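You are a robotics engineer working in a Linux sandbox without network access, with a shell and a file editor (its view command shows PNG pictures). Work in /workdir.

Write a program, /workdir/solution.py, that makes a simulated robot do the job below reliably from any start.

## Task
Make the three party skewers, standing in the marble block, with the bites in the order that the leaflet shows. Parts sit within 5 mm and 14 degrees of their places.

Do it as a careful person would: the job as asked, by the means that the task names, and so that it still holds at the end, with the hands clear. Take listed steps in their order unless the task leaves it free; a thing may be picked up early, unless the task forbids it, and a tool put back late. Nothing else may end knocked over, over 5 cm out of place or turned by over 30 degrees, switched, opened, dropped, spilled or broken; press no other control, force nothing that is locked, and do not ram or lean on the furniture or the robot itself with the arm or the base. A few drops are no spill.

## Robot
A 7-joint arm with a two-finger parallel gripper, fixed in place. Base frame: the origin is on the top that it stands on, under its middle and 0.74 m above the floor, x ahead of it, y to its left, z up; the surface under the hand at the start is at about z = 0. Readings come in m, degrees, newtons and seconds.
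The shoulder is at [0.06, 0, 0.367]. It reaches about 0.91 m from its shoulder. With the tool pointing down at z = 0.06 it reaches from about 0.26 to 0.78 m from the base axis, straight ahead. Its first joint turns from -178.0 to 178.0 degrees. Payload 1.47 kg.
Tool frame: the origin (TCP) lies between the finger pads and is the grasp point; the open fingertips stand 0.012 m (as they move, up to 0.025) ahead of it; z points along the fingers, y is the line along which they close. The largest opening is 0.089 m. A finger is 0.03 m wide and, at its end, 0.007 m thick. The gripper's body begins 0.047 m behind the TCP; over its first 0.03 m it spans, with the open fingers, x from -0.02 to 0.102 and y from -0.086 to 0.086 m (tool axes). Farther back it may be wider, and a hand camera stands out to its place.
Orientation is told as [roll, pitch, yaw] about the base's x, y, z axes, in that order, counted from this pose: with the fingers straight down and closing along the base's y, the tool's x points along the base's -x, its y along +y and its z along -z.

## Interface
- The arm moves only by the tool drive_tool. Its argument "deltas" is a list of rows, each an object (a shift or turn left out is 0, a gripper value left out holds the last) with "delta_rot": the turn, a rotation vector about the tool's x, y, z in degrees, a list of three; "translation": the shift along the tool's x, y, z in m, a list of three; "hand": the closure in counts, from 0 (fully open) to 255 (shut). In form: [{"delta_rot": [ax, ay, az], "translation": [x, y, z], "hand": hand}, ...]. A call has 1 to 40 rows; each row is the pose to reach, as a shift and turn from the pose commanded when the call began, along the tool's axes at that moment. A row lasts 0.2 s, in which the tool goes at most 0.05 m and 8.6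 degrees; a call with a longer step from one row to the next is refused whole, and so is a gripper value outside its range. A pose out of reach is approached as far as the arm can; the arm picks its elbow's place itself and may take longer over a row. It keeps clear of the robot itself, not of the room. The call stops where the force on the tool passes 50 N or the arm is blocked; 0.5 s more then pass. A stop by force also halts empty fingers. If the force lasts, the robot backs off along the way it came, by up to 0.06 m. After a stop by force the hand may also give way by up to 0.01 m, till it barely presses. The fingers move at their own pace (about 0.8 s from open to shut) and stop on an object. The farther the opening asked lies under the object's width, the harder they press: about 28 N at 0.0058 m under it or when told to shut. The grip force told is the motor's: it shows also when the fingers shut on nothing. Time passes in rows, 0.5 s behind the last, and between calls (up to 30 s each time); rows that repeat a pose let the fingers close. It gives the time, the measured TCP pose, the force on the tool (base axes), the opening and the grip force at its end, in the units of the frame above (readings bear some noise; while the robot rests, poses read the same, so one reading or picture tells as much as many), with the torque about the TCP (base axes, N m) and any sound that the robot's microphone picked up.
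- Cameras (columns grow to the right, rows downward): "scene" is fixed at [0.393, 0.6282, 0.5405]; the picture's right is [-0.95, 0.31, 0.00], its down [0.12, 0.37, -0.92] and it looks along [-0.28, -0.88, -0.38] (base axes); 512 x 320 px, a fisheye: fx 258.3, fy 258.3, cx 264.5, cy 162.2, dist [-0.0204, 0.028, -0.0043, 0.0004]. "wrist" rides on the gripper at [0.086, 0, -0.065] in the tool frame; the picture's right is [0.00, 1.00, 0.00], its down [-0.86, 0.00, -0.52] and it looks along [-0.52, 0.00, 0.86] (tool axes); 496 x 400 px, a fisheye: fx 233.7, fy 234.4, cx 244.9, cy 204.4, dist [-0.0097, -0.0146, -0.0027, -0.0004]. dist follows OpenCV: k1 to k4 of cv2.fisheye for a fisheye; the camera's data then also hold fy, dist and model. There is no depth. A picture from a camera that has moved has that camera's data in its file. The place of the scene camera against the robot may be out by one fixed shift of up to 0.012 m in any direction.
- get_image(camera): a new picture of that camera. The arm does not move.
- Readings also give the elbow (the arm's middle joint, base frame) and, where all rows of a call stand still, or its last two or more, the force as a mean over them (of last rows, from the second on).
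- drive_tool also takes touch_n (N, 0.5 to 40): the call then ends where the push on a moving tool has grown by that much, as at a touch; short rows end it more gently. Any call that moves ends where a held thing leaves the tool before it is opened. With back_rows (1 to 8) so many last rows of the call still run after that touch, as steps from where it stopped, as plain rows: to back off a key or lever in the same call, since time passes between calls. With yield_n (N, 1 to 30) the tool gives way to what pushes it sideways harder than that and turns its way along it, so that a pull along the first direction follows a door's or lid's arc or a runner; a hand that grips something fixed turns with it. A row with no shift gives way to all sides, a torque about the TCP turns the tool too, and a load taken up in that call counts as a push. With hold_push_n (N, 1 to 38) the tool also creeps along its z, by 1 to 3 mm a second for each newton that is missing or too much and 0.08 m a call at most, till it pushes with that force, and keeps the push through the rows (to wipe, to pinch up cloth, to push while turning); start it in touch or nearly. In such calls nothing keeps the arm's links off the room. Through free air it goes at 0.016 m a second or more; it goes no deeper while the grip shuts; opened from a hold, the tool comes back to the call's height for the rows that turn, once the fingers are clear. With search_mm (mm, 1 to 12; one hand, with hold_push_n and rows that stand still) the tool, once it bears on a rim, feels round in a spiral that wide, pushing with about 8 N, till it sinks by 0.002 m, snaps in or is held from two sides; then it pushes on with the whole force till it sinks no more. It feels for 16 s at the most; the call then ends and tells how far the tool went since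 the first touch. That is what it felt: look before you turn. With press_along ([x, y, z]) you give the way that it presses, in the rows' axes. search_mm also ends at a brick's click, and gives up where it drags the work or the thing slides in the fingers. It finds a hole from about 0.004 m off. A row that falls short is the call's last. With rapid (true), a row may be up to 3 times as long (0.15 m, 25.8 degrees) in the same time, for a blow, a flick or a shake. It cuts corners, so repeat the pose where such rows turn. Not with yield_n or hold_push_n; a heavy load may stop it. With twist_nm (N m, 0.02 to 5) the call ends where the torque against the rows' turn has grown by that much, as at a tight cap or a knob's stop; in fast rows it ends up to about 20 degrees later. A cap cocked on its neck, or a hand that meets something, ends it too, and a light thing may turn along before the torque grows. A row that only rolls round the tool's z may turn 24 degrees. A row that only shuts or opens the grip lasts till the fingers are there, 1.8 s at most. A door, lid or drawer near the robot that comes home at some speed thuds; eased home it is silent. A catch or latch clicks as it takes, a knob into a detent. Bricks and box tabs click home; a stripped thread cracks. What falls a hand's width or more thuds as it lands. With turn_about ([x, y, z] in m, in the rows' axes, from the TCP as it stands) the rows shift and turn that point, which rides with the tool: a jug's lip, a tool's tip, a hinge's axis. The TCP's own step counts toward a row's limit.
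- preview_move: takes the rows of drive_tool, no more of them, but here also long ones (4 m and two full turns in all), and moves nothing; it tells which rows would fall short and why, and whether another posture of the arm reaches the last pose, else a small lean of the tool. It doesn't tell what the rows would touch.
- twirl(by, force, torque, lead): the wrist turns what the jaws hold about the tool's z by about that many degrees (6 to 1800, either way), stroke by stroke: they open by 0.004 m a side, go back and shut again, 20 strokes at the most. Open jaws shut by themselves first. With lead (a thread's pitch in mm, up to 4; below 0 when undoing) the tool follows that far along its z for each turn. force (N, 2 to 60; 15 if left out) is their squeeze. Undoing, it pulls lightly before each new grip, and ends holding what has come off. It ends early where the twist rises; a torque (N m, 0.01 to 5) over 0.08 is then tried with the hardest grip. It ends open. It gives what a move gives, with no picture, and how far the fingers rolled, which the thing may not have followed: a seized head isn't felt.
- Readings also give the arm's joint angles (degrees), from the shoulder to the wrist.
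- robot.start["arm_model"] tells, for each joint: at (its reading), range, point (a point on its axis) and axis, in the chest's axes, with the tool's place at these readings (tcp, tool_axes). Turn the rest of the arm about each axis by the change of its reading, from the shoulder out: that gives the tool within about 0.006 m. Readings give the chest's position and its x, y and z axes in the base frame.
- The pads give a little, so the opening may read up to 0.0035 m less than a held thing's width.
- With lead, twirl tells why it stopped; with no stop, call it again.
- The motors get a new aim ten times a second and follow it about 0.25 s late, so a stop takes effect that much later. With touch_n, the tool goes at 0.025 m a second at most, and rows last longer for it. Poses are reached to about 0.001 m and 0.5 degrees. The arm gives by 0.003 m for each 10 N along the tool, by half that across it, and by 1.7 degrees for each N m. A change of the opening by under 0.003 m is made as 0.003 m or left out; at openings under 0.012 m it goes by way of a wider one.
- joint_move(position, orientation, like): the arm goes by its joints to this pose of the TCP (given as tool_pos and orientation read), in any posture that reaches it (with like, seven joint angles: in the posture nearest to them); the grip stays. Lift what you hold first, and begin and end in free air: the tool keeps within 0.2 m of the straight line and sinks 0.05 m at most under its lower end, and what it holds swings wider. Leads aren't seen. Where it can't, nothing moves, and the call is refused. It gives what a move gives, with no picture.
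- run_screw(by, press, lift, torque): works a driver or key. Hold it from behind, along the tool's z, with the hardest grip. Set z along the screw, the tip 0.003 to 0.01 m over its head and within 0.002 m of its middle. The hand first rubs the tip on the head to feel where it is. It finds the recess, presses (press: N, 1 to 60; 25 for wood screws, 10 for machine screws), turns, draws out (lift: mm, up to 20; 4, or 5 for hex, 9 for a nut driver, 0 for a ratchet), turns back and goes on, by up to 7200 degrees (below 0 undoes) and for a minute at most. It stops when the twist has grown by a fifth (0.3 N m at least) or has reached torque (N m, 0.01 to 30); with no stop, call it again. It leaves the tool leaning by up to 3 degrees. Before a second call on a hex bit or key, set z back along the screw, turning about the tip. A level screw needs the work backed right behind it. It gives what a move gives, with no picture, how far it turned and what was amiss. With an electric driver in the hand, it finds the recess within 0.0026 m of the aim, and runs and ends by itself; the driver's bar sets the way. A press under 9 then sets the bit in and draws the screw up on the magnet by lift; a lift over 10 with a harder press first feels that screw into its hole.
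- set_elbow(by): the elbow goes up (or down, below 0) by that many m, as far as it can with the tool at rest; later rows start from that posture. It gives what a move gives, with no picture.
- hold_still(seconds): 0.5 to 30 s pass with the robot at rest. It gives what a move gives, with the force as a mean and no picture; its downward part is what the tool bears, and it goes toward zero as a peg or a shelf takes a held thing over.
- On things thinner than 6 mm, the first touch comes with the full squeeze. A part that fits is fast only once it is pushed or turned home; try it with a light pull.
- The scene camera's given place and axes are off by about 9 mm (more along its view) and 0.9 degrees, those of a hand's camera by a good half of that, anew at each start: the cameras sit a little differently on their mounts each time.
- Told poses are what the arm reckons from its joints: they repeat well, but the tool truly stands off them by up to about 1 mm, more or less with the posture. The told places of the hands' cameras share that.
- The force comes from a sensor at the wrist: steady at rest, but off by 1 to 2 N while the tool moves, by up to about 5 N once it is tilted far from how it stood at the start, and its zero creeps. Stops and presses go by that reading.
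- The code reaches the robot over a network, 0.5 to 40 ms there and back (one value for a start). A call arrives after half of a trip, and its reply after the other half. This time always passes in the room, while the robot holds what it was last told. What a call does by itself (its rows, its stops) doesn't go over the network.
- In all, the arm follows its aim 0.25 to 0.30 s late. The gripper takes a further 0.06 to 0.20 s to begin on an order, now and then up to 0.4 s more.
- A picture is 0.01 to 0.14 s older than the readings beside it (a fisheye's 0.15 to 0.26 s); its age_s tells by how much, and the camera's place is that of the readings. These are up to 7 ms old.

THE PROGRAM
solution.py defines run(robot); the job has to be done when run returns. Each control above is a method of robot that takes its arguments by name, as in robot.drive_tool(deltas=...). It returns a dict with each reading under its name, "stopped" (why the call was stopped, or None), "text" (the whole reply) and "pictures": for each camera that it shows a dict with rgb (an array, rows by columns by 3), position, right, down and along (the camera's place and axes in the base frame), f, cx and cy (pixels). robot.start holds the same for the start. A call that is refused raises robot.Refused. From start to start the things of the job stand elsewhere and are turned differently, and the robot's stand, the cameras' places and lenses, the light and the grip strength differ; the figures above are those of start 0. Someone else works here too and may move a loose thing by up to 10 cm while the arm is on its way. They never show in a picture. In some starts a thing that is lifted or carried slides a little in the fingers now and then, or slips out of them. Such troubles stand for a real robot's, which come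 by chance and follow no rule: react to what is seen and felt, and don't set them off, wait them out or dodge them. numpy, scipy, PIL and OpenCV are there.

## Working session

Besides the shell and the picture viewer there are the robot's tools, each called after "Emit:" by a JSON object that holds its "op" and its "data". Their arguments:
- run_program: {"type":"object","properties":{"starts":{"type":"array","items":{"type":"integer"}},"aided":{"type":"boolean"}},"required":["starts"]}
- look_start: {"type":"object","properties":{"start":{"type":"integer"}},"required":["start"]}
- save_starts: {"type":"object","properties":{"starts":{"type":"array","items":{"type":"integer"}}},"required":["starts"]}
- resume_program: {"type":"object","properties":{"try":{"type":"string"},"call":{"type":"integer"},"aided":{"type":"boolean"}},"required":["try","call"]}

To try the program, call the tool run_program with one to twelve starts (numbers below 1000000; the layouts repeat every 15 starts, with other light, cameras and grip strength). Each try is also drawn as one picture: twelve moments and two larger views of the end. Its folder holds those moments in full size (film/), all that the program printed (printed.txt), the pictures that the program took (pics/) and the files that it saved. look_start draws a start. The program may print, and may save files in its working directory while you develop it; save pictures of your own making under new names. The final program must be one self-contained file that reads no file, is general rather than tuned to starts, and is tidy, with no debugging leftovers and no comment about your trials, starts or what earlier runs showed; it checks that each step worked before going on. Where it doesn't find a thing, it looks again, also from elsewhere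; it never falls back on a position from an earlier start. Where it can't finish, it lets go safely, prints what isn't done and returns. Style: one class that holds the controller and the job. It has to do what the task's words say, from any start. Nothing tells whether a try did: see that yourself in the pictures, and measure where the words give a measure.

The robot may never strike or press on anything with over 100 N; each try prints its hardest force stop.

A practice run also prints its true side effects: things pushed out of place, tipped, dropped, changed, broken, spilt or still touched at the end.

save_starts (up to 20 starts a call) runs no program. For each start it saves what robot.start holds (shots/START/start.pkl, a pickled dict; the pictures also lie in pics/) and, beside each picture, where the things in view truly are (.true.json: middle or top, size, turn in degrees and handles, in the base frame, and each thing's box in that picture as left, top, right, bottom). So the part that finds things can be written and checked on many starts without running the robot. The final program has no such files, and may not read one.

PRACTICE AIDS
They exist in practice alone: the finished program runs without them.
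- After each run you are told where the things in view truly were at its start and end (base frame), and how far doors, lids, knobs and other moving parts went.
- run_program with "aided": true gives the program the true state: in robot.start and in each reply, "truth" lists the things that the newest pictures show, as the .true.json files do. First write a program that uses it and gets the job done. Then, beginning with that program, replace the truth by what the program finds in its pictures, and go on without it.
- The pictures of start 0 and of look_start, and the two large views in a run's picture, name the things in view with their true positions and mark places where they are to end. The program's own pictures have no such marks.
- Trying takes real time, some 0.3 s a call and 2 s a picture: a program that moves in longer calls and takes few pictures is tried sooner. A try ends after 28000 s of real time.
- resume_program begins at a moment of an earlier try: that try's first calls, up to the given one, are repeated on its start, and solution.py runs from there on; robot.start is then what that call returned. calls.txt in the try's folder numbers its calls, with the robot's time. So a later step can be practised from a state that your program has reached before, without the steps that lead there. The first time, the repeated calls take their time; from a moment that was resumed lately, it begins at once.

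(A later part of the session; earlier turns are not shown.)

Emit:
{"op": "run_program", "data": {"starts": [700,701,702,703,704,705,706,707,708,709,710,711]}}

```text
start 700: the program ran to its end; ended at 699 s after 493 calls; force stops 0; side effects: none; picture: runs/073_start700/film.png
truly, at the start (base frame, m): marble block middle [0.437, -0.067, 0.016], turned -51.0 degrees; party pick middle [0.301, 0.238, 0.074], turned -48.0 degrees; cucumber chunk middle [0.214, 0.08, 0.012], turned -48.0 degrees; mozzarella pearl middle [0.61, -0.267, 0.015], turned -46.0 degrees; pierced tomato middle [0.656, -0.315, 0.016], turned -46.0 degrees; queen olive middle [0.565, -0.219, 0.015], turned -46.0 degrees; party pick middle [0.341, 0.193, 0.074], turned -48.0 degrees; salami chunk middle [0.258, 0.031, 0.012], turned -48.0 degrees; cheddar cube middle [0.17, 0.129, 0.014], turned -48.0 degrees; cucumber chunk middle [0.322, 0.088, 0.012], turned -48.0 degrees; pierced tomato middle [0.63, -0.157, 0.016], turned -46.0 degrees; party pick middle [0.381, 0.149, 0.074], turned -48.0 degrees; cheddar cube middle [0.278, 0.137, 0.014], turned -48.0 degrees; salami chunk middle [0.234, 0.186, 0.012], turned -48.0 degrees; mozzarella pearl middle [0.721, -0.253, 0.015], turned -46.0 degrees; queen olive middle [0.675, -0.205, 0.015], turned -46.0 degrees
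truly, at the end (base frame, m): marble block middle [0.437, -0.067, 0.016], turned -51.0 degrees; party pick middle [0.481, -0.121, 0.078], turned -143.0 degrees; cucumber chunk middle [0.437, -0.067, 0.092], turned -39.0 degrees; mozzarella pearl middle [0.393, -0.012, 0.075], turned -143.0 degrees; pierced tomato middle [0.437, -0.067, 0.112], turned -142.0 degrees; queen olive middle [0.394, -0.012, 0.12], turned -82.0 degrees; party pick middle [0.437, -0.067, 0.078], turned -143.0 degrees; salami chunk middle [0.437, -0.067, 0.056], turned 35.0 degrees; cheddar cube middle [0.437, -0.068, 0.074], turned -51.0 degrees; cucumber chunk middle [0.392, -0.013, 0.056], turned 21.0 degrees; pierced tomato middle [0.393, -0.012, 0.098], turned -110.0 degrees; cheddar cube middle [0.481, -0.122, 0.058], turned -51.0 degrees; salami chunk middle [0.481, -0.121, 0.076], turned -129.0 degrees; mozzarella pearl middle [0.481, -0.121, 0.095], turned -142.0 degrees; queen olive middle [0.482, -0.121, 0.117], turned -48.0 degrees; pick tray middle [0.266, 0.127, 0.009], turned -48.0 degrees
Setback: the olive is not where it was
Skewer 1: cucumber, mozzarella, tomato, olive
Skewer 2: salami, cheddar, cucumber, tomato
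Skewer 3: cheddar, salami, mozzarella, olive

start 701: the program ran to its end; ended at 720 s after 512 calls; force stops 0; side effects: none; picture: runs/073_start701/film.png
truly, at the start (base frame, m): marble block middle [0.472, -0.086, 0.016], turned -57.0 degrees; party pick middle [0.309, 0.223, 0.074], turned -40.0 degrees; cucumber chunk middle [0.246, 0.054, 0.012], turned -40.0 degrees; mozzarella pearl middle [0.644, -0.282, 0.015], turned -45.0 degrees; pierced tomato middle [0.691, -0.329, 0.016], turned -45.0 degrees; queen olive middle [0.598, -0.235, 0.015], turned -45.0 degrees; party pick middle [0.355, 0.185, 0.074], turned -40.0 degrees; salami chunk middle [0.296, 0.012, 0.012], turned -40.0 degrees; cheddar cube middle [0.195, 0.097, 0.014], turned -40.0 degrees; cucumber chunk middle [0.351, 0.077, 0.012], turned -40.0 degrees; pierced tomato middle [0.661, -0.172, 0.016], turned -45.0 degrees; party pick middle [0.401, 0.146, 0.074], turned -40.0 degrees; cheddar cube middle [0.3, 0.119, 0.014], turned -40.0 degrees; salami chunk middle [0.25, 0.162, 0.012], turned -40.0 degrees; mozzarella pearl middle [0.754, -0.265, 0.015], turned -45.0 degrees; queen olive middle [0.708, -0.219, 0.015], turned -45.0 degrees
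truly, at the end (base frame, m): marble block middle [0.472, -0.086, 0.016], turned -57.0 degrees; party pick middle [0.51, -0.144, 0.078], turned -76.0 degrees; cucumber chunk middle [0.472, -0.086, 0.092], turned -23.0 degrees; mozzarella pearl middle [0.433, -0.027, 0.075], turned -152.0 degrees; pierced tomato middle [0.472, -0.085, 0.112], turned -153.0 degrees; queen olive middle [0.433, -0.027, 0.12], turned -87.0 degrees; party pick middle [0.472, -0.086, 0.078], turned -112.0 degrees; salami chunk middle [0.472, -0.086, 0.056], turned 38.0 degrees; cheddar cube middle [0.472, -0.086, 0.074], turned 34.0 degrees; cucumber chunk middle [0.433, -0.027, 0.056], turned -95.0 degrees; pierced tomato middle [0.433, -0.027, 0.098], turned -112.0 degrees; cheddar cube middle [0.511, -0.144, 0.058], turned 33.0 degrees; salami chunk middle [0.51, -0.143, 0.076], turned -154.0 degrees; mozzarella pearl middle [0.511, -0.144, 0.095], turned -147.0 degrees; queen olive middle [0.509, -0.145, 0.117], turned -80.0 degrees; pick tray middle [0.291, 0.108, 0.009], turned -40.0 degrees
Setback: the pick is not in the fingers
Setback: the cucumber is not in the fingers
Skewer 1: cucumber, mozzarella, tomato, olive
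Skewer 2: salami, cheddar, cucumber, tomato
Skewer 3: cheddar, salami, mozzarella, olive

start 702: the program ran to its end; ended at 660 s after 478 calls; force stops 0; side effects: none; picture: runs/073_start702/film.png
truly, at the start (base frame, m): marble block middle [0.279, -0.334, 0.016], turned -102.0 degrees; party pick middle [0.401, -0.035, 0.074], turned -90.0 degrees; cucumber chunk middle [0.231, -0.095, 0.012], turned -90.0 degrees; mozzarella pearl middle [0.243, -0.626, 0.015], turned -85.0 degrees; pierced tomato middle [0.249, -0.691, 0.016], turned -85.0 degrees; queen olive middle [0.237, -0.56, 0.015], turned -85.0 degrees; party pick middle [0.401, -0.095, 0.074], turned -90.0 degrees; salami chunk middle [0.231, -0.161, 0.012], turned -90.0 degrees; cheddar cube middle [0.231, -0.029, 0.014], turned -90.0 degrees; cucumber chunk middle [0.316, -0.161, 0.012], turned -90.0 degrees; pierced tomato middle [0.327, -0.552, 0.016], turned -85.0 degrees; party pick middle [0.401, -0.155, 0.074], turned -90.0 degrees; cheddar cube middle [0.316, -0.095, 0.014], turned -90.0 degrees; salami chunk middle [0.316, -0.029, 0.012], turned -90.0 degrees; mozzarella pearl middle [0.338, -0.684, 0.015], turned -85.0 degrees; queen olive middle [0.333, -0.618, 0.015], turned -85.0 degrees
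truly, at the end (base frame, m): marble block middle [0.279, -0.334, 0.016], turned -102.0 degrees; party pick middle [0.265, -0.402, 0.078], turned 169.0 degrees; cucumber chunk middle [0.279, -0.334, 0.092], turned -74.0 degrees; mozzarella pearl middle [0.293, -0.265, 0.075], turned -110.0 degrees; pierced tomato middle [0.279, -0.334, 0.112], turned 173.0 degrees; queen olive middle [0.294, -0.265, 0.12], turned 172.0 degrees; party pick middle [0.279, -0.334, 0.078], turned -158.0 degrees; salami chunk middle [0.279, -0.334, 0.056], turned 4.0 degrees; cheddar cube middle [0.278, -0.334, 0.074], turned -103.0 degrees; cucumber chunk middle [0.293, -0.266, 0.056], turned -132.0 degrees; pierced tomato middle [0.294, -0.266, 0.098], turned -155.0 degrees; cheddar cube middle [0.264, -0.402, 0.058], turned -12.0 degrees; salami chunk middle [0.264, -0.402, 0.076], turned -28.0 degrees; mozzarella pearl middle [0.264, -0.402, 0.095], turned 173.0 degrees; queen olive middle [0.264, -0.402, 0.117], turned -126.0 degrees; pick tray middle [0.301, -0.095, 0.009], turned -90.0 degrees
Skewer 1: cucumber, mozzarella, tomato, olive
Skewer 2: salami, cheddar, cucumber, tomato
Skewer 3: cheddar, salami, mozzarella, olive

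start 703: the program ran to its end; ended at 731 s after 509 calls; force stops 0; side effects: none; picture: runs/073_start703/film.png
truly, at the start (base frame, m): marble block middle [0.251, 0.359, 0.016], turned -87.0 degrees; party pick middle [0.375, 0.683, 0.074], turned -88.0 degrees; cucumber chunk middle [0.207, 0.617, 0.012], turned -88.0 degrees; mozzarella pearl middle [0.241, 0.082, 0.015], turned -81.0 degrees; pierced tomato middle [0.251, 0.017, 0.016], turned -81.0 degrees; queen olive middle [0.23, 0.147, 0.015], turned -81.0 degrees; party pick middle [0.377, 0.623, 0.074], turned -88.0 degrees; salami chunk middle [0.21, 0.551, 0.012], turned -88.0 degrees; cheddar cube middle [0.205, 0.683, 0.014], turned -88.0 degrees; cucumber chunk middle [0.295, 0.554, 0.012], turned -88.0 degrees; pierced tomato middle [0.319, 0.161, 0.016], turned -81.0 degrees; party pick middle [0.379, 0.563, 0.074], turned -88.0 degrees; cheddar cube middle [0.292, 0.62, 0.014], turned -88.0 degrees; salami chunk middle [0.29, 0.686, 0.012], turned -88.0 degrees; mozzarella pearl middle [0.34, 0.031, 0.015], turned -81.0 degrees; queen olive middle [0.329, 0.096, 0.015], turned -81.0 degrees
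truly, at the end (base frame, m): marble block middle [0.251, 0.359, 0.016], turned -87.0 degrees; party pick middle [0.255, 0.289, 0.078], turned 5.0 degrees; cucumber chunk middle [0.25, 0.359, 0.092], turned -64.0 degrees; mozzarella pearl middle [0.247, 0.429, 0.075], turned -139.0 degrees; pierced tomato middle [0.25, 0.359, 0.112], turned -19.0 degrees; queen olive middle [0.246, 0.429, 0.12], turned -120.0 degrees; party pick middle [0.251, 0.359, 0.078], turned -176.0 degrees; salami chunk middle [0.251, 0.36, 0.056], turned 27.0 degrees; cheddar cube middle [0.251, 0.359, 0.074], turned 3.0 degrees; cucumber chunk middle [0.246, 0.429, 0.056], turned -93.0 degrees; pierced tomato middle [0.246, 0.429, 0.098], turned -152.0 degrees; cheddar cube middle [0.255, 0.289, 0.058], turned 2.0 degrees; salami chunk middle [0.255, 0.289, 0.076], turned -6.0 degrees; mozzarella pearl middle [0.254, 0.289, 0.095], turned -24.0 degrees; queen olive middle [0.254, 0.289, 0.117], turned -28.0 degrees; pick tray middle [0.277, 0.619, 0.009], turned -88.0 degrees
Setback: the cucumber is not in the fingers
Setback: the cucumber is not on its seat
Skewer 1: cucumber, mozzarella, tomato, olive
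Skewer 2: salami, cheddar, cucumber, tomato
Skewer 3: cheddar, salami, mozzarella, olive

start 704: the program ran to its end; ended at 773 s after 545 calls; force stops 0; side effects: none; picture: runs/073_start704/film.png
truly, at the start (base frame, m): marble block middle [0.46, -0.087, 0.016], turned -59.0 degrees; party pick middle [0.323, 0.221, 0.074], turned -48.0 degrees; cucumber chunk middle [0.238, 0.062, 0.012], turned -48.0 degrees; mozzarella pearl middle [0.629, -0.293, 0.015], turned -52.0 degrees; pierced tomato middle [0.67, -0.345, 0.016], turned -52.0 degrees; queen olive middle [0.589, -0.241, 0.015], turned -52.0 degrees; party pick middle [0.364, 0.176, 0.074], turned -48.0 degrees; salami chunk middle [0.283, 0.013, 0.012], turned -48.0 degrees; cheddar cube middle [0.194, 0.11, 0.014], turned -48.0 degrees; cucumber chunk middle [0.345, 0.07, 0.012], turned -48.0 degrees; pierced tomato middle [0.66, -0.186, 0.016], turned -52.0 degrees; party pick middle [0.404, 0.132, 0.074], turned -48.0 degrees; cheddar cube middle [0.301, 0.119, 0.014], turned -48.0 degrees; salami chunk middle [0.256, 0.168, 0.012], turned -48.0 degrees; mozzarella pearl middle [0.741, -0.29, 0.015], turned -52.0 degrees; queen olive middle [0.701, -0.238, 0.015], turned -52.0 degrees
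truly, at the end (base frame, m): marble block middle [0.46, -0.087, 0.016], turned -59.0 degrees; party pick middle [0.496, -0.147, 0.078], turned -150.0 degrees; cucumber chunk middle [0.459, -0.087, 0.092], turned -34.0 degrees; mozzarella pearl middle [0.423, -0.027, 0.075], turned -112.0 degrees; pierced tomato middle [0.46, -0.087, 0.112], turned -138.0 degrees; queen olive middle [0.424, -0.027, 0.12], turned -112.0 degrees; party pick middle [0.46, -0.087, 0.078], turned -114.0 degrees; salami chunk middle [0.459, -0.087, 0.056], turned 25.0 degrees; cheddar cube middle [0.461, -0.087, 0.074], turned -150.0 degrees; cucumber chunk middle [0.424, -0.027, 0.056], turned -93.0 degrees; pierced tomato middle [0.424, -0.027, 0.098], turned -125.0 degrees; cheddar cube middle [0.496, -0.147, 0.058], turned -60.0 degrees; salami chunk middle [0.496, -0.147, 0.076], turned -135.0 degrees; mozzarella pearl middle [0.495, -0.147, 0.095], turned -138.0 degrees; queen olive middle [0.495, -0.147, 0.117], turned -95.0 degrees; pick tray middle [0.29, 0.109, 0.009], turned -48.0 degrees
Setback: the cheddar is not where it was
Setback: the cheddar is not in the fingers
Skewer 1: cucumber, mozzarella, tomato, olive
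Skewer 2: salami, cheddar, cucumber, tomato
Skewer 3: cheddar, salami, mozzarella, olive

start 705: the program ran to its end; ended at 690 s after 494 calls; force stops 0; side effects: none; picture: runs/073_start705/film.png
truly, at the start (base frame, m): marble block middle [0.284, 0.357, 0.016], turned -101.0 degrees; cucumber chunk middle [0.221, 0.611, 0.012], turned -88.0 degrees; mozzarella pearl middle [0.25, 0.081, 0.015], turned -89.0 degrees; pierced tomato middle [0.251, 0.015, 0.016], turned -89.0 degrees; queen olive middle [0.249, 0.147, 0.015], turned -89.0 degrees; party pick middle [0.391, 0.616, 0.074], turned -88.0 degrees; salami chunk middle [0.223, 0.545, 0.012], turned -88.0 degrees; cheddar cube middle [0.22, 0.677, 0.014], turned -88.0 degrees; cucumber chunk middle [0.308, 0.548, 0.012], turned -88.0 degrees; pierced tomato middle [0.339, 0.149, 0.016], turned -89.0 degrees; party pick middle [0.393, 0.556, 0.074], turned -88.0 degrees; cheddar cube middle [0.306, 0.614, 0.014], turned -88.0 degrees; salami chunk middle [0.304, 0.68, 0.012], turned -88.0 degrees; mozzarella pearl middle [0.341, 0.017, 0.015], turned -89.0 degrees; queen olive middle [0.34, 0.083, 0.015], turned -89.0 degrees; pick tray middle [0.291, 0.614, 0.009], turned -88.0 degrees
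truly, at the end (base frame, m): marble block middle [0.284, 0.357, 0.016], turned -101.0 degrees; party pick middle [0.271, 0.289, 0.078], turned 4.0 degrees; cucumber chunk middle [0.284, 0.358, 0.092], turned -84.0 degrees; mozzarella pearl middle [0.297, 0.427, 0.075], turned -156.0 degrees; pierced tomato middle [0.285, 0.357, 0.112], turned -27.0 degrees; queen olive middle [0.297, 0.427, 0.12], turned -145.0 degrees; party pick middle [0.284, 0.358, 0.078], turned -45.0 degrees; salami chunk middle [0.285, 0.358, 0.056], turned 6.0 degrees; cheddar cube middle [0.285, 0.358, 0.074], turned -11.0 degrees; cucumber chunk middle [0.298, 0.427, 0.056], turned -23.0 degrees; pierced tomato middle [0.298, 0.427, 0.098], turned -175.0 degrees; party pick middle [0.297, 0.426, 0.078], turned -45.0 degrees; cheddar cube middle [0.272, 0.288, 0.058], turned -9.0 degrees; salami chunk middle [0.272, 0.289, 0.076], turned -25.0 degrees; mozzarella pearl middle [0.271, 0.289, 0.095], turned -42.0 degrees; queen olive middle [0.271, 0.289, 0.117], turned -55.0 degrees
Setback: the cheddar is not where it was
Skewer 1: cucumber, mozzarella, tomato, olive
Skewer 2: salami, cheddar, cucumber, tomato
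Skewer 3: cheddar, salami, mozzarella, olive

start 706: the program ran to its end; ended at 687 s after 469 calls; force stops 0; side effects: none; picture: runs/073_start706/film.png
truly, at the start (base frame, m): marble block middle [0.276, -0.136, 0.016], turned -106.0 degrees; party pick middle [0.369, 0.192, 0.074], turned -85.0 degrees; cucumber chunk middle [0.204, 0.119, 0.012], turned -85.0 degrees; mozzarella pearl middle [0.237, -0.424, 0.015], turned -93.0 degrees; pierced tomato middle [0.234, -0.49, 0.016], turned -93.0 degrees; queen olive middle [0.241, -0.358, 0.015], turned -93.0 degrees; party pick middle [0.374, 0.132, 0.074], turned -85.0 degrees; salami chunk middle [0.21, 0.053, 0.012], turned -85.0 degrees; cheddar cube middle [0.199, 0.184, 0.014], turned -85.0 degrees; cucumber chunk middle [0.294, 0.06, 0.012], turned -85.0 degrees; pierced tomato middle [0.331, -0.363, 0.016], turned -93.0 degrees; party pick middle [0.378, 0.072, 0.074], turned -85.0 degrees; cheddar cube middle [0.289, 0.125, 0.014], turned -85.0 degrees; salami chunk middle [0.284, 0.191, 0.012], turned -85.0 degrees; mozzarella pearl middle [0.323, -0.495, 0.015], turned -93.0 degrees; queen olive middle [0.327, -0.429, 0.015], turned -93.0 degrees
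truly, at the end (base frame, m): marble block middle [0.276, -0.136, 0.016], turned -106.0 degrees; party pick middle [0.257, -0.203, 0.078], turned -161.0 degrees; cucumber chunk middle [0.276, -0.136, 0.092], turned -131.0 degrees; mozzarella pearl middle [0.296, -0.068, 0.075], turned -67.0 degrees; pierced tomato middle [0.277, -0.136, 0.112], turned -20.0 degrees; queen olive middle [0.296, -0.069, 0.12], turned 75.0 degrees; party pick middle [0.276, -0.136, 0.078], turned -162.0 degrees; salami chunk middle [0.277, -0.136, 0.056], turned -176.0 degrees; cheddar cube middle [0.276, -0.136, 0.074], turned -106.0 degrees; cucumber chunk middle [0.296, -0.068, 0.056], turned -176.0 degrees; pierced tomato middle [0.296, -0.069, 0.098], turned -121.0 degrees; cheddar cube middle [0.257, -0.203, 0.058], turned -106.0 degrees; salami chunk middle [0.257, -0.204, 0.076], turned 153.0 degrees; mozzarella pearl middle [0.258, -0.203, 0.095], turned -139.0 degrees; queen olive middle [0.257, -0.203, 0.117], turned -95.0 degrees; party skewers leaflet middle [0.57, -0.147, 0.133], turned -92.0 degrees
Skewer 1: cucumber, mozzarella, tomato, olive
Skewer 2: salami, cheddar, cucumber, tomato
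Skewer 3: cheddar, salami, mozzarella, olive

start 707: the program ran to its end; ended at 676 s after 475 calls; force stops 0; side effects: none; picture: runs/073_start707/film.png
truly, at the start (base frame, m): marble block middle [0.415, -0.055, 0.016], turned -35.0 degrees; party pick middle [0.308, 0.259, 0.074], turned -45.0 degrees; cucumber chunk middle [0.231, 0.096, 0.012], turned -45.0 degrees; mozzarella pearl middle [0.598, -0.26, 0.015], turned -41.0 degrees; pierced tomato middle [0.648, -0.304, 0.016], turned -41.0 degrees; queen olive middle [0.549, -0.216, 0.015], turned -41.0 degrees; party pick middle [0.351, 0.216, 0.074], turned -45.0 degrees; salami chunk middle [0.277, 0.049, 0.012], turned -45.0 degrees; cheddar cube middle [0.184, 0.143, 0.014], turned -45.0 degrees; cucumber chunk middle [0.337, 0.11, 0.012], turned -45.0 degrees; pierced tomato middle [0.609, -0.149, 0.016], turned -41.0 degrees; party pick middle [0.393, 0.174, 0.074], turned -45.0 degrees; cheddar cube middle [0.291, 0.156, 0.014], turned -45.0 degrees; salami chunk middle [0.244, 0.203, 0.012], turned -45.0 degrees; mozzarella pearl middle [0.707, -0.236, 0.015], turned -41.0 degrees; queen olive middle [0.658, -0.192, 0.015], turned -41.0 degrees
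truly, at the end (base frame, m): marble block middle [0.415, -0.055, 0.016], turned -35.0 degrees; party pick middle [0.473, -0.096, 0.078], turned -157.0 degrees; cucumber chunk middle [0.415, -0.055, 0.092], turned -35.0 degrees; mozzarella pearl middle [0.358, -0.015, 0.075], turned -122.0 degrees; pierced tomato middle [0.415, -0.055, 0.112], turned -137.0 degrees; queen olive middle [0.357, -0.015, 0.12], turned -138.0 degrees; party pick middle [0.415, -0.056, 0.078], turned -125.0 degrees; salami chunk middle [0.416, -0.055, 0.056], turned -6.0 degrees; cheddar cube middle [0.415, -0.055, 0.074], turned -35.0 degrees; cucumber chunk middle [0.358, -0.015, 0.056], turned 70.0 degrees; pierced tomato middle [0.358, -0.016, 0.098], turned -86.0 degrees; cheddar cube middle [0.473, -0.095, 0.058], turned 55.0 degrees; salami chunk middle [0.473, -0.095, 0.076], turned -122.0 degrees; mozzarella pearl middle [0.473, -0.095, 0.095], turned -136.0 degrees; queen olive middle [0.473, -0.095, 0.117], turned -59.0 degrees; bite tray middle [0.628, -0.226, 0.006], turned -41.0 degrees
Skewer 1: cucumber, mozzarella, tomato, olive
Skewer 2: salami, cheddar, cucumber, tomato
Skewer 3: cheddar, salami, mozzarella, olive

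start 708: the program ran to its end; ended at 682 s after 475 calls; force stops 0; side effects: none; picture: runs/073_start708/film.png
truly, at the start (base frame, m): marble block middle [0.439, 0.076, 0.016], turned -141.0 degrees; party pick middle [0.74, 0.205, 0.074], turned -145.0 degrees; cucumber chunk middle [0.594, 0.31, 0.012], turned -145.0 degrees; mozzarella pearl middle [0.249, -0.095, 0.015], turned -134.0 degrees; pierced tomato middle [0.202, -0.142, 0.016], turned -134.0 degrees; queen olive middle [0.295, -0.047, 0.015], turned -134.0 degrees; party pick middle [0.69, 0.17, 0.074], turned -145.0 degrees; salami chunk middle [0.539, 0.273, 0.012], turned -145.0 degrees; cheddar cube middle [0.648, 0.348, 0.014], turned -145.0 degrees; cucumber chunk middle [0.588, 0.203, 0.012], turned -145.0 degrees; pierced tomato middle [0.359, -0.11, 0.016], turned -134.0 degrees; party pick middle [0.641, 0.136, 0.074], turned -145.0 degrees; cheddar cube middle [0.642, 0.24, 0.014], turned -145.0 degrees; salami chunk middle [0.696, 0.278, 0.012], turned -145.0 degrees; mozzarella pearl middle [0.267, -0.205, 0.015], turned -134.0 degrees; queen olive middle [0.313, -0.158, 0.015], turned -134.0 degrees
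truly, at the end (base frame, m): marble block middle [0.439, 0.076, 0.016], turned -141.0 degrees; party pick middle [0.385, 0.032, 0.078], turned -87.0 degrees; cucumber chunk middle [0.439, 0.077, 0.092], turned -137.0 degrees; mozzarella pearl middle [0.493, 0.12, 0.075], turned 171.0 degrees; pierced tomato middle [0.439, 0.076, 0.112], turned -95.0 degrees; queen olive middle [0.494, 0.121, 0.12], turned 175.0 degrees; party pick middle [0.439, 0.076, 0.078], turned 151.0 degrees; salami chunk middle [0.44, 0.076, 0.056], turned -46.0 degrees; cheddar cube middle [0.439, 0.076, 0.074], turned -51.0 degrees; cucumber chunk middle [0.494, 0.12, 0.056], turned -15.0 degrees; pierced tomato middle [0.494, 0.121, 0.098], turned 144.0 degrees; cheddar cube middle [0.385, 0.032, 0.058], turned -51.0 degrees; salami chunk middle [0.385, 0.032, 0.076], turned -61.0 degrees; mozzarella pearl middle [0.385, 0.032, 0.095], turned -84.0 degrees; queen olive middle [0.385, 0.033, 0.117], turned -75.0 degrees; pick tray middle [0.634, 0.252, 0.009], turned -145.0 degrees
Skewer 1: cucumber, mozzarella, tomato, olive
Skewer 2: salami, cheddar, cucumber, tomato
Skewer 3: cheddar, salami, mozzarella, olive

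start 709: the program ran to its end; ended at 678 s after 470 calls; force stops 0; side effects: none; picture: runs/073_start709/film.png
truly, at the start (base frame, m): marble block middle [0.452, -0.052, 0.016], turned -73.0 degrees; party pick middle [0.296, 0.246, 0.074], turned -40.0 degrees; cucumber chunk middle [0.232, 0.077, 0.012], turned -40.0 degrees; mozzarella pearl middle [0.606, -0.273, 0.015], turned -40.0 degrees; pierced tomato middle [0.656, -0.316, 0.016], turned -40.0 degrees; queen olive middle [0.555, -0.231, 0.015], turned -40.0 degrees; party pick middle [0.342, 0.207, 0.074], turned -40.0 degrees; salami chunk middle [0.283, 0.035, 0.012], turned -40.0 degrees; cheddar cube middle [0.182, 0.12, 0.014], turned -40.0 degrees; cucumber chunk middle [0.337, 0.1, 0.012], turned -40.0 degrees; pierced tomato middle [0.614, -0.162, 0.016], turned -40.0 degrees; party pick middle [0.388, 0.169, 0.074], turned -40.0 degrees; cheddar cube middle [0.287, 0.142, 0.014], turned -40.0 degrees; salami chunk middle [0.236, 0.185, 0.012], turned -40.0 degrees; mozzarella pearl middle [0.714, -0.247, 0.015], turned -40.0 degrees; queen olive middle [0.664, -0.205, 0.015], turned -40.0 degrees
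truly, at the end (base frame, m): marble block middle [0.452, -0.052, 0.016], turned -73.0 degrees; party pick middle [0.473, -0.119, 0.078], turned -163.0 degrees; cucumber chunk middle [0.451, -0.051, 0.092], turned -52.0 degrees; mozzarella pearl middle [0.432, 0.016, 0.075], turned -130.0 degrees; pierced tomato middle [0.453, -0.051, 0.112], turned 1.0 degrees; queen olive middle [0.432, 0.016, 0.12], turned -145.0 degrees; party pick middle [0.452, -0.052, 0.078], turned -127.0 degrees; salami chunk middle [0.452, -0.051, 0.056], turned 21.0 degrees; cheddar cube middle [0.451, -0.051, 0.074], turned -74.0 degrees; cucumber chunk middle [0.432, 0.015, 0.056], turned -8.0 degrees; pierced tomato middle [0.432, 0.016, 0.098], turned -113.0 degrees; party pick middle [0.431, 0.015, 0.078], turned -19.0 degrees; cheddar cube middle [0.472, -0.119, 0.058], turned -74.0 degrees; salami chunk middle [0.473, -0.119, 0.076], turned -10.0 degrees; mozzarella pearl middle [0.473, -0.119, 0.095], turned 16.0 degrees; queen olive middle [0.472, -0.119, 0.117], turned -84.0 degrees
Skewer 1: cucumber, mozzarella, tomato, olive
Skewer 2: salami, cheddar, cucumber, tomato
Skewer 3: cheddar, salami, mozzarella, olive

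start 710: the program ran to its end; ended at 703 s after 507 calls; force stops 0; side effects: none; picture: runs/073_start710/film.png
truly, at the start (base frame, m): marble block middle [0.471, -0.07, 0.016], turned -44.0 degrees; party pick middle [0.317, 0.216, 0.074], turned -41.0 degrees; cucumber chunk middle [0.249, 0.049, 0.012], turned -41.0 degrees; mozzarella pearl middle [0.636, -0.289, 0.015], turned -42.0 degrees; pierced tomato middle [0.685, -0.333, 0.016], turned -42.0 degrees; queen olive middle [0.587, -0.245, 0.015], turned -42.0 degrees; party pick middle [0.362, 0.177, 0.074], turned -41.0 degrees; salami chunk middle [0.298, 0.006, 0.012], turned -41.0 degrees; cheddar cube middle [0.2, 0.093, 0.014], turned -41.0 degrees; cucumber chunk middle [0.355, 0.069, 0.012], turned -41.0 degrees; pierced tomato middle [0.648, -0.178, 0.016], turned -42.0 degrees; party pick middle [0.407, 0.137, 0.074], turned -41.0 degrees; cheddar cube middle [0.305, 0.113, 0.014], turned -41.0 degrees; salami chunk middle [0.256, 0.157, 0.012], turned -41.0 degrees; mozzarella pearl middle [0.746, -0.266, 0.015], turned -42.0 degrees; queen olive middle [0.697, -0.222, 0.015], turned -42.0 degrees
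truly, at the end (base frame, m): marble block middle [0.471, -0.07, 0.016], turned -44.0 degrees; party pick middle [0.521, -0.118, 0.078], turned -131.0 degrees; cucumber chunk middle [0.471, -0.069, 0.092], turned -10.0 degrees; mozzarella pearl middle [0.42, -0.021, 0.075], turned -135.0 degrees; pierced tomato middle [0.47, -0.07, 0.112], turned -124.0 degrees; queen olive middle [0.42, -0.021, 0.12], turned -150.0 degrees; party pick middle [0.471, -0.07, 0.078], turned -99.0 degrees; salami chunk middle [0.47, -0.069, 0.056], turned 51.0 degrees; cheddar cube middle [0.47, -0.07, 0.074], turned 47.0 degrees; cucumber chunk middle [0.421, -0.021, 0.056], turned -70.0 degrees; pierced tomato middle [0.42, -0.021, 0.098], turned -94.0 degrees; cheddar cube middle [0.521, -0.118, 0.058], turned -43.0 degrees; salami chunk middle [0.521, -0.118, 0.076], turned 19.0 degrees; mozzarella pearl middle [0.521, -0.119, 0.095], turned -144.0 degrees; queen olive middle [0.52, -0.118, 0.117], turned -64.0 degrees; pick tray middle [0.295, 0.102, 0.009], turned -41.0 degrees
Setback: the cheddar is not in the fingers
Setback: the salami is not in the fingers
Skewer 1: cucumber, mozzarella, tomato, olive
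Skewer 2: salami, cheddar, cucumber, tomato
Skewer 3: cheddar, salami, mozzarella, olive

start 711: the program ran to its end; ended at 697 s after 501 calls; force stops 0; side effects: none; picture: runs/073_start711/film.png
truly, at the start (base frame, m): marble block middle [0.456, 0.28, 0.016], turned -7.0 degrees; party pick middle [0.142, 0.394, 0.074], turned 2.0 degrees; cucumber chunk middle [0.206, 0.225, 0.012], turned 2.0 degrees; mozzarella pearl middle [0.701, 0.24, 0.015], turned -3.0 degrees; pierced tomato middle [0.767, 0.237, 0.016], turned -3.0 degrees; queen olive middle [0.635, 0.244, 0.015], turned -3.0 degrees; party pick middle [0.201, 0.395, 0.074], turned 2.0 degrees; salami chunk middle [0.272, 0.227, 0.012], turned 2.0 degrees; cheddar cube middle [0.14, 0.224, 0.014], turned 2.0 degrees; cucumber chunk middle [0.27, 0.312, 0.012], turned 2.0 degrees; pierced tomato middle [0.64, 0.334, 0.016], turned -3.0 degrees; party pick middle [0.261, 0.397, 0.074], turned 2.0 degrees; cheddar cube middle [0.204, 0.31, 0.014], turned 2.0 degrees; salami chunk middle [0.138, 0.309, 0.012], turned 2.0 degrees; mozzarella pearl middle [0.772, 0.327, 0.015], turned -3.0 degrees; queen olive middle [0.706, 0.33, 0.015], turned -3.0 degrees
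truly, at the end (base frame, m): marble block middle [0.456, 0.28, 0.016], turned -7.0 degrees; party pick middle [0.526, 0.272, 0.078], turned -82.0 degrees; cucumber chunk middle [0.456, 0.28, 0.092], turned -21.0 degrees; mozzarella pearl middle [0.387, 0.287, 0.075], turned -58.0 degrees; pierced tomato middle [0.456, 0.28, 0.112], turned -99.0 degrees; queen olive middle [0.387, 0.288, 0.12], turned -39.0 degrees; party pick middle [0.456, 0.28, 0.078], turned -64.0 degrees; salami chunk middle [0.456, 0.28, 0.056], turned 106.0 degrees; cheddar cube middle [0.456, 0.279, 0.074], turned -7.0 degrees; cucumber chunk middle [0.386, 0.287, 0.056], turned -60.0 degrees; pierced tomato middle [0.387, 0.288, 0.098], turned -68.0 degrees; cheddar cube middle [0.526, 0.271, 0.058], turned 83.0 degrees; salami chunk middle [0.526, 0.272, 0.076], turned -51.0 degrees; mozzarella pearl middle [0.525, 0.272, 0.095], turned -116.0 degrees; queen olive middle [0.526, 0.271, 0.117], turned -72.0 degrees; bite tray middle [0.703, 0.285, 0.006], turned -3.0 degrees
Setback: the salami is not where it was
Skewer 1: cucumber, mozzarella, tomato, olive
Skewer 2: salami, cheddar, cucumber, tomato
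Skewer 3: cheddar, salami, mozzarella, olive
```

```bash
cd /workdir; cmp solution.py dev/final_073.py && echo same; tail -8 solution.py; ls runs/073_start703 runs/073_start703/film; cat runs/073_start703/printed.txt; grep -nE "open\(|pickle|truth|import " solution.py
```

```text
same
        for slot, order in enumerate(orders):
            missing = order[len(self.skewers[slot]):]
            state = f"not done, it lacks {', '.join(missing)}" if missing else ", ".join(order[1:])
            print(f"Skewer {slot + 1}: {state}")


def run(robot):
    SkewerMaker(robot).work()
runs/073_start703:
calls.txt
film
film.png
pics
printed.txt
solution.py

runs/073_start703/film:
00_0s.png
01_25s.png
02_75s.png
03_102s.png
04_131s.png
05_166s.png
06_233s.png
07_297s.png
08_368s.png
09_456s.png
10_626s.png
11_731s.png
Setback: the cucumber is not in the fingers
Setback: the cucumber is not on its seat
Skewer 1: cucumber, mozzarella, tomato, olive
Skewer 2: salami, cheddar, cucumber, tomato
Skewer 3: cheddar, salami, mozzarella, olive
11:from itertools import product
12:from types import SimpleNamespace as Record
14:import cv2
15:import numpy as np
16:from scipy.optimize import least_squares
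17:from scipy.sparse.csgraph import dijkstra
18:from scipy.spatial.transform import Rotation
```

View /workdir/runs/073_start703/film.png

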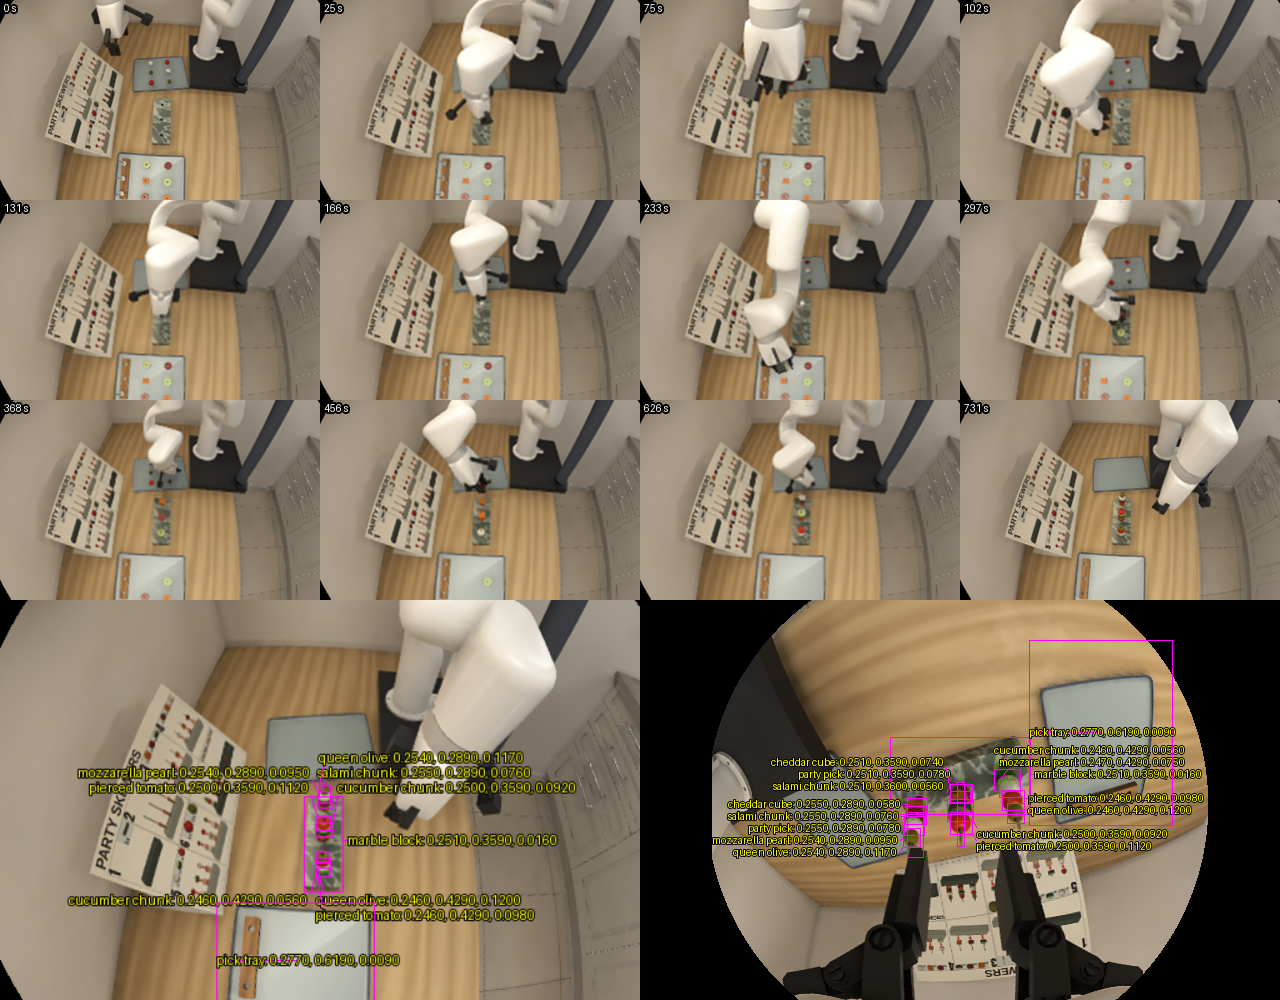

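```bash
cd /workdir; python - <<'E'
import glob,cv2,numpy as np
T=[]
for d in sorted(glob.glob('runs/073_start*')):
    f=sorted(glob.glob(d+'/pics/*wrist*.png'),key=lambda p:int(p.split('/')[-1].split('_')[0]))[-1]
    im=cv2.imread(f)[90:310,130:370]; im=cv2.resize(im,None,fx=1.6,fy=1.6,interpolation=cv2.INTER_CUBIC)
    cv2.putText(im,d[-3:],(5,22),0,0.7,(0,255,255),2); T.append(im)
cv2.imwrite('/tmp/ends073.png',np.vstack([np.hstack(T[i:i+4]) for i in (0,4,8)]))
E
for d in runs/073_start*; do echo "== $d: $(grep -c Setback $d/printed.txt) setbacks; $(grep -ihE 'force|hardest' $d/printed.txt | head -2)"; done; head -5 runs/073_start701/calls.txt | cut -c1-200; grep -ihE "thud|heard|left the tool" runs/073_start*/calls.txt | cut -c1-200 | head
```

```text
== runs/073_start700: 1 setbacks; 
== runs/073_start701: 2 setbacks; 
== runs/073_start702: 0 setbacks; 
== runs/073_start703: 2 setbacks; 
== runs/073_start704: 2 setbacks; 
== runs/073_start705: 1 setbacks; 
== runs/073_start706: 0 setbacks; 
== runs/073_start707: 0 setbacks; 
== runs/073_start708: 0 setbacks; 
== runs/073_start709: 0 setbacks; 
== runs/073_start710: 2 setbacks; 
== runs/073_start711: 1 setbacks; 
1 1.0 s hold_still
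2 1.0 s get_image
3 2.2 s drive_tool
4 5.9 s joint_move
5 6.9 s hold_still
```

View /tmp/ends073.png

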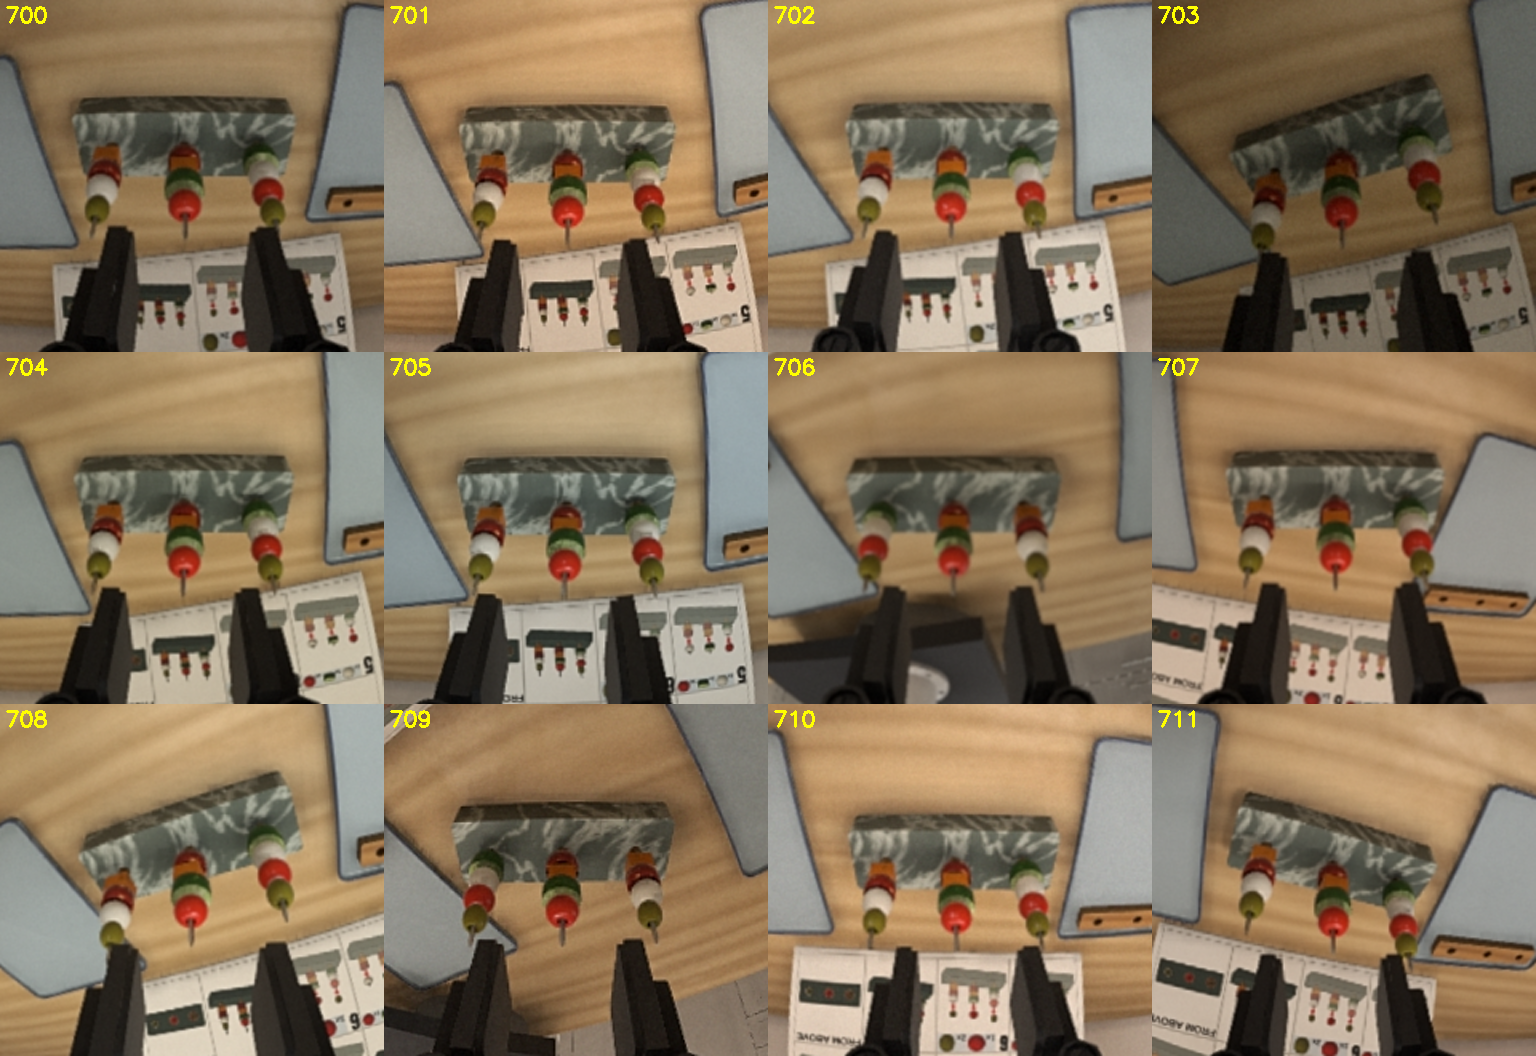

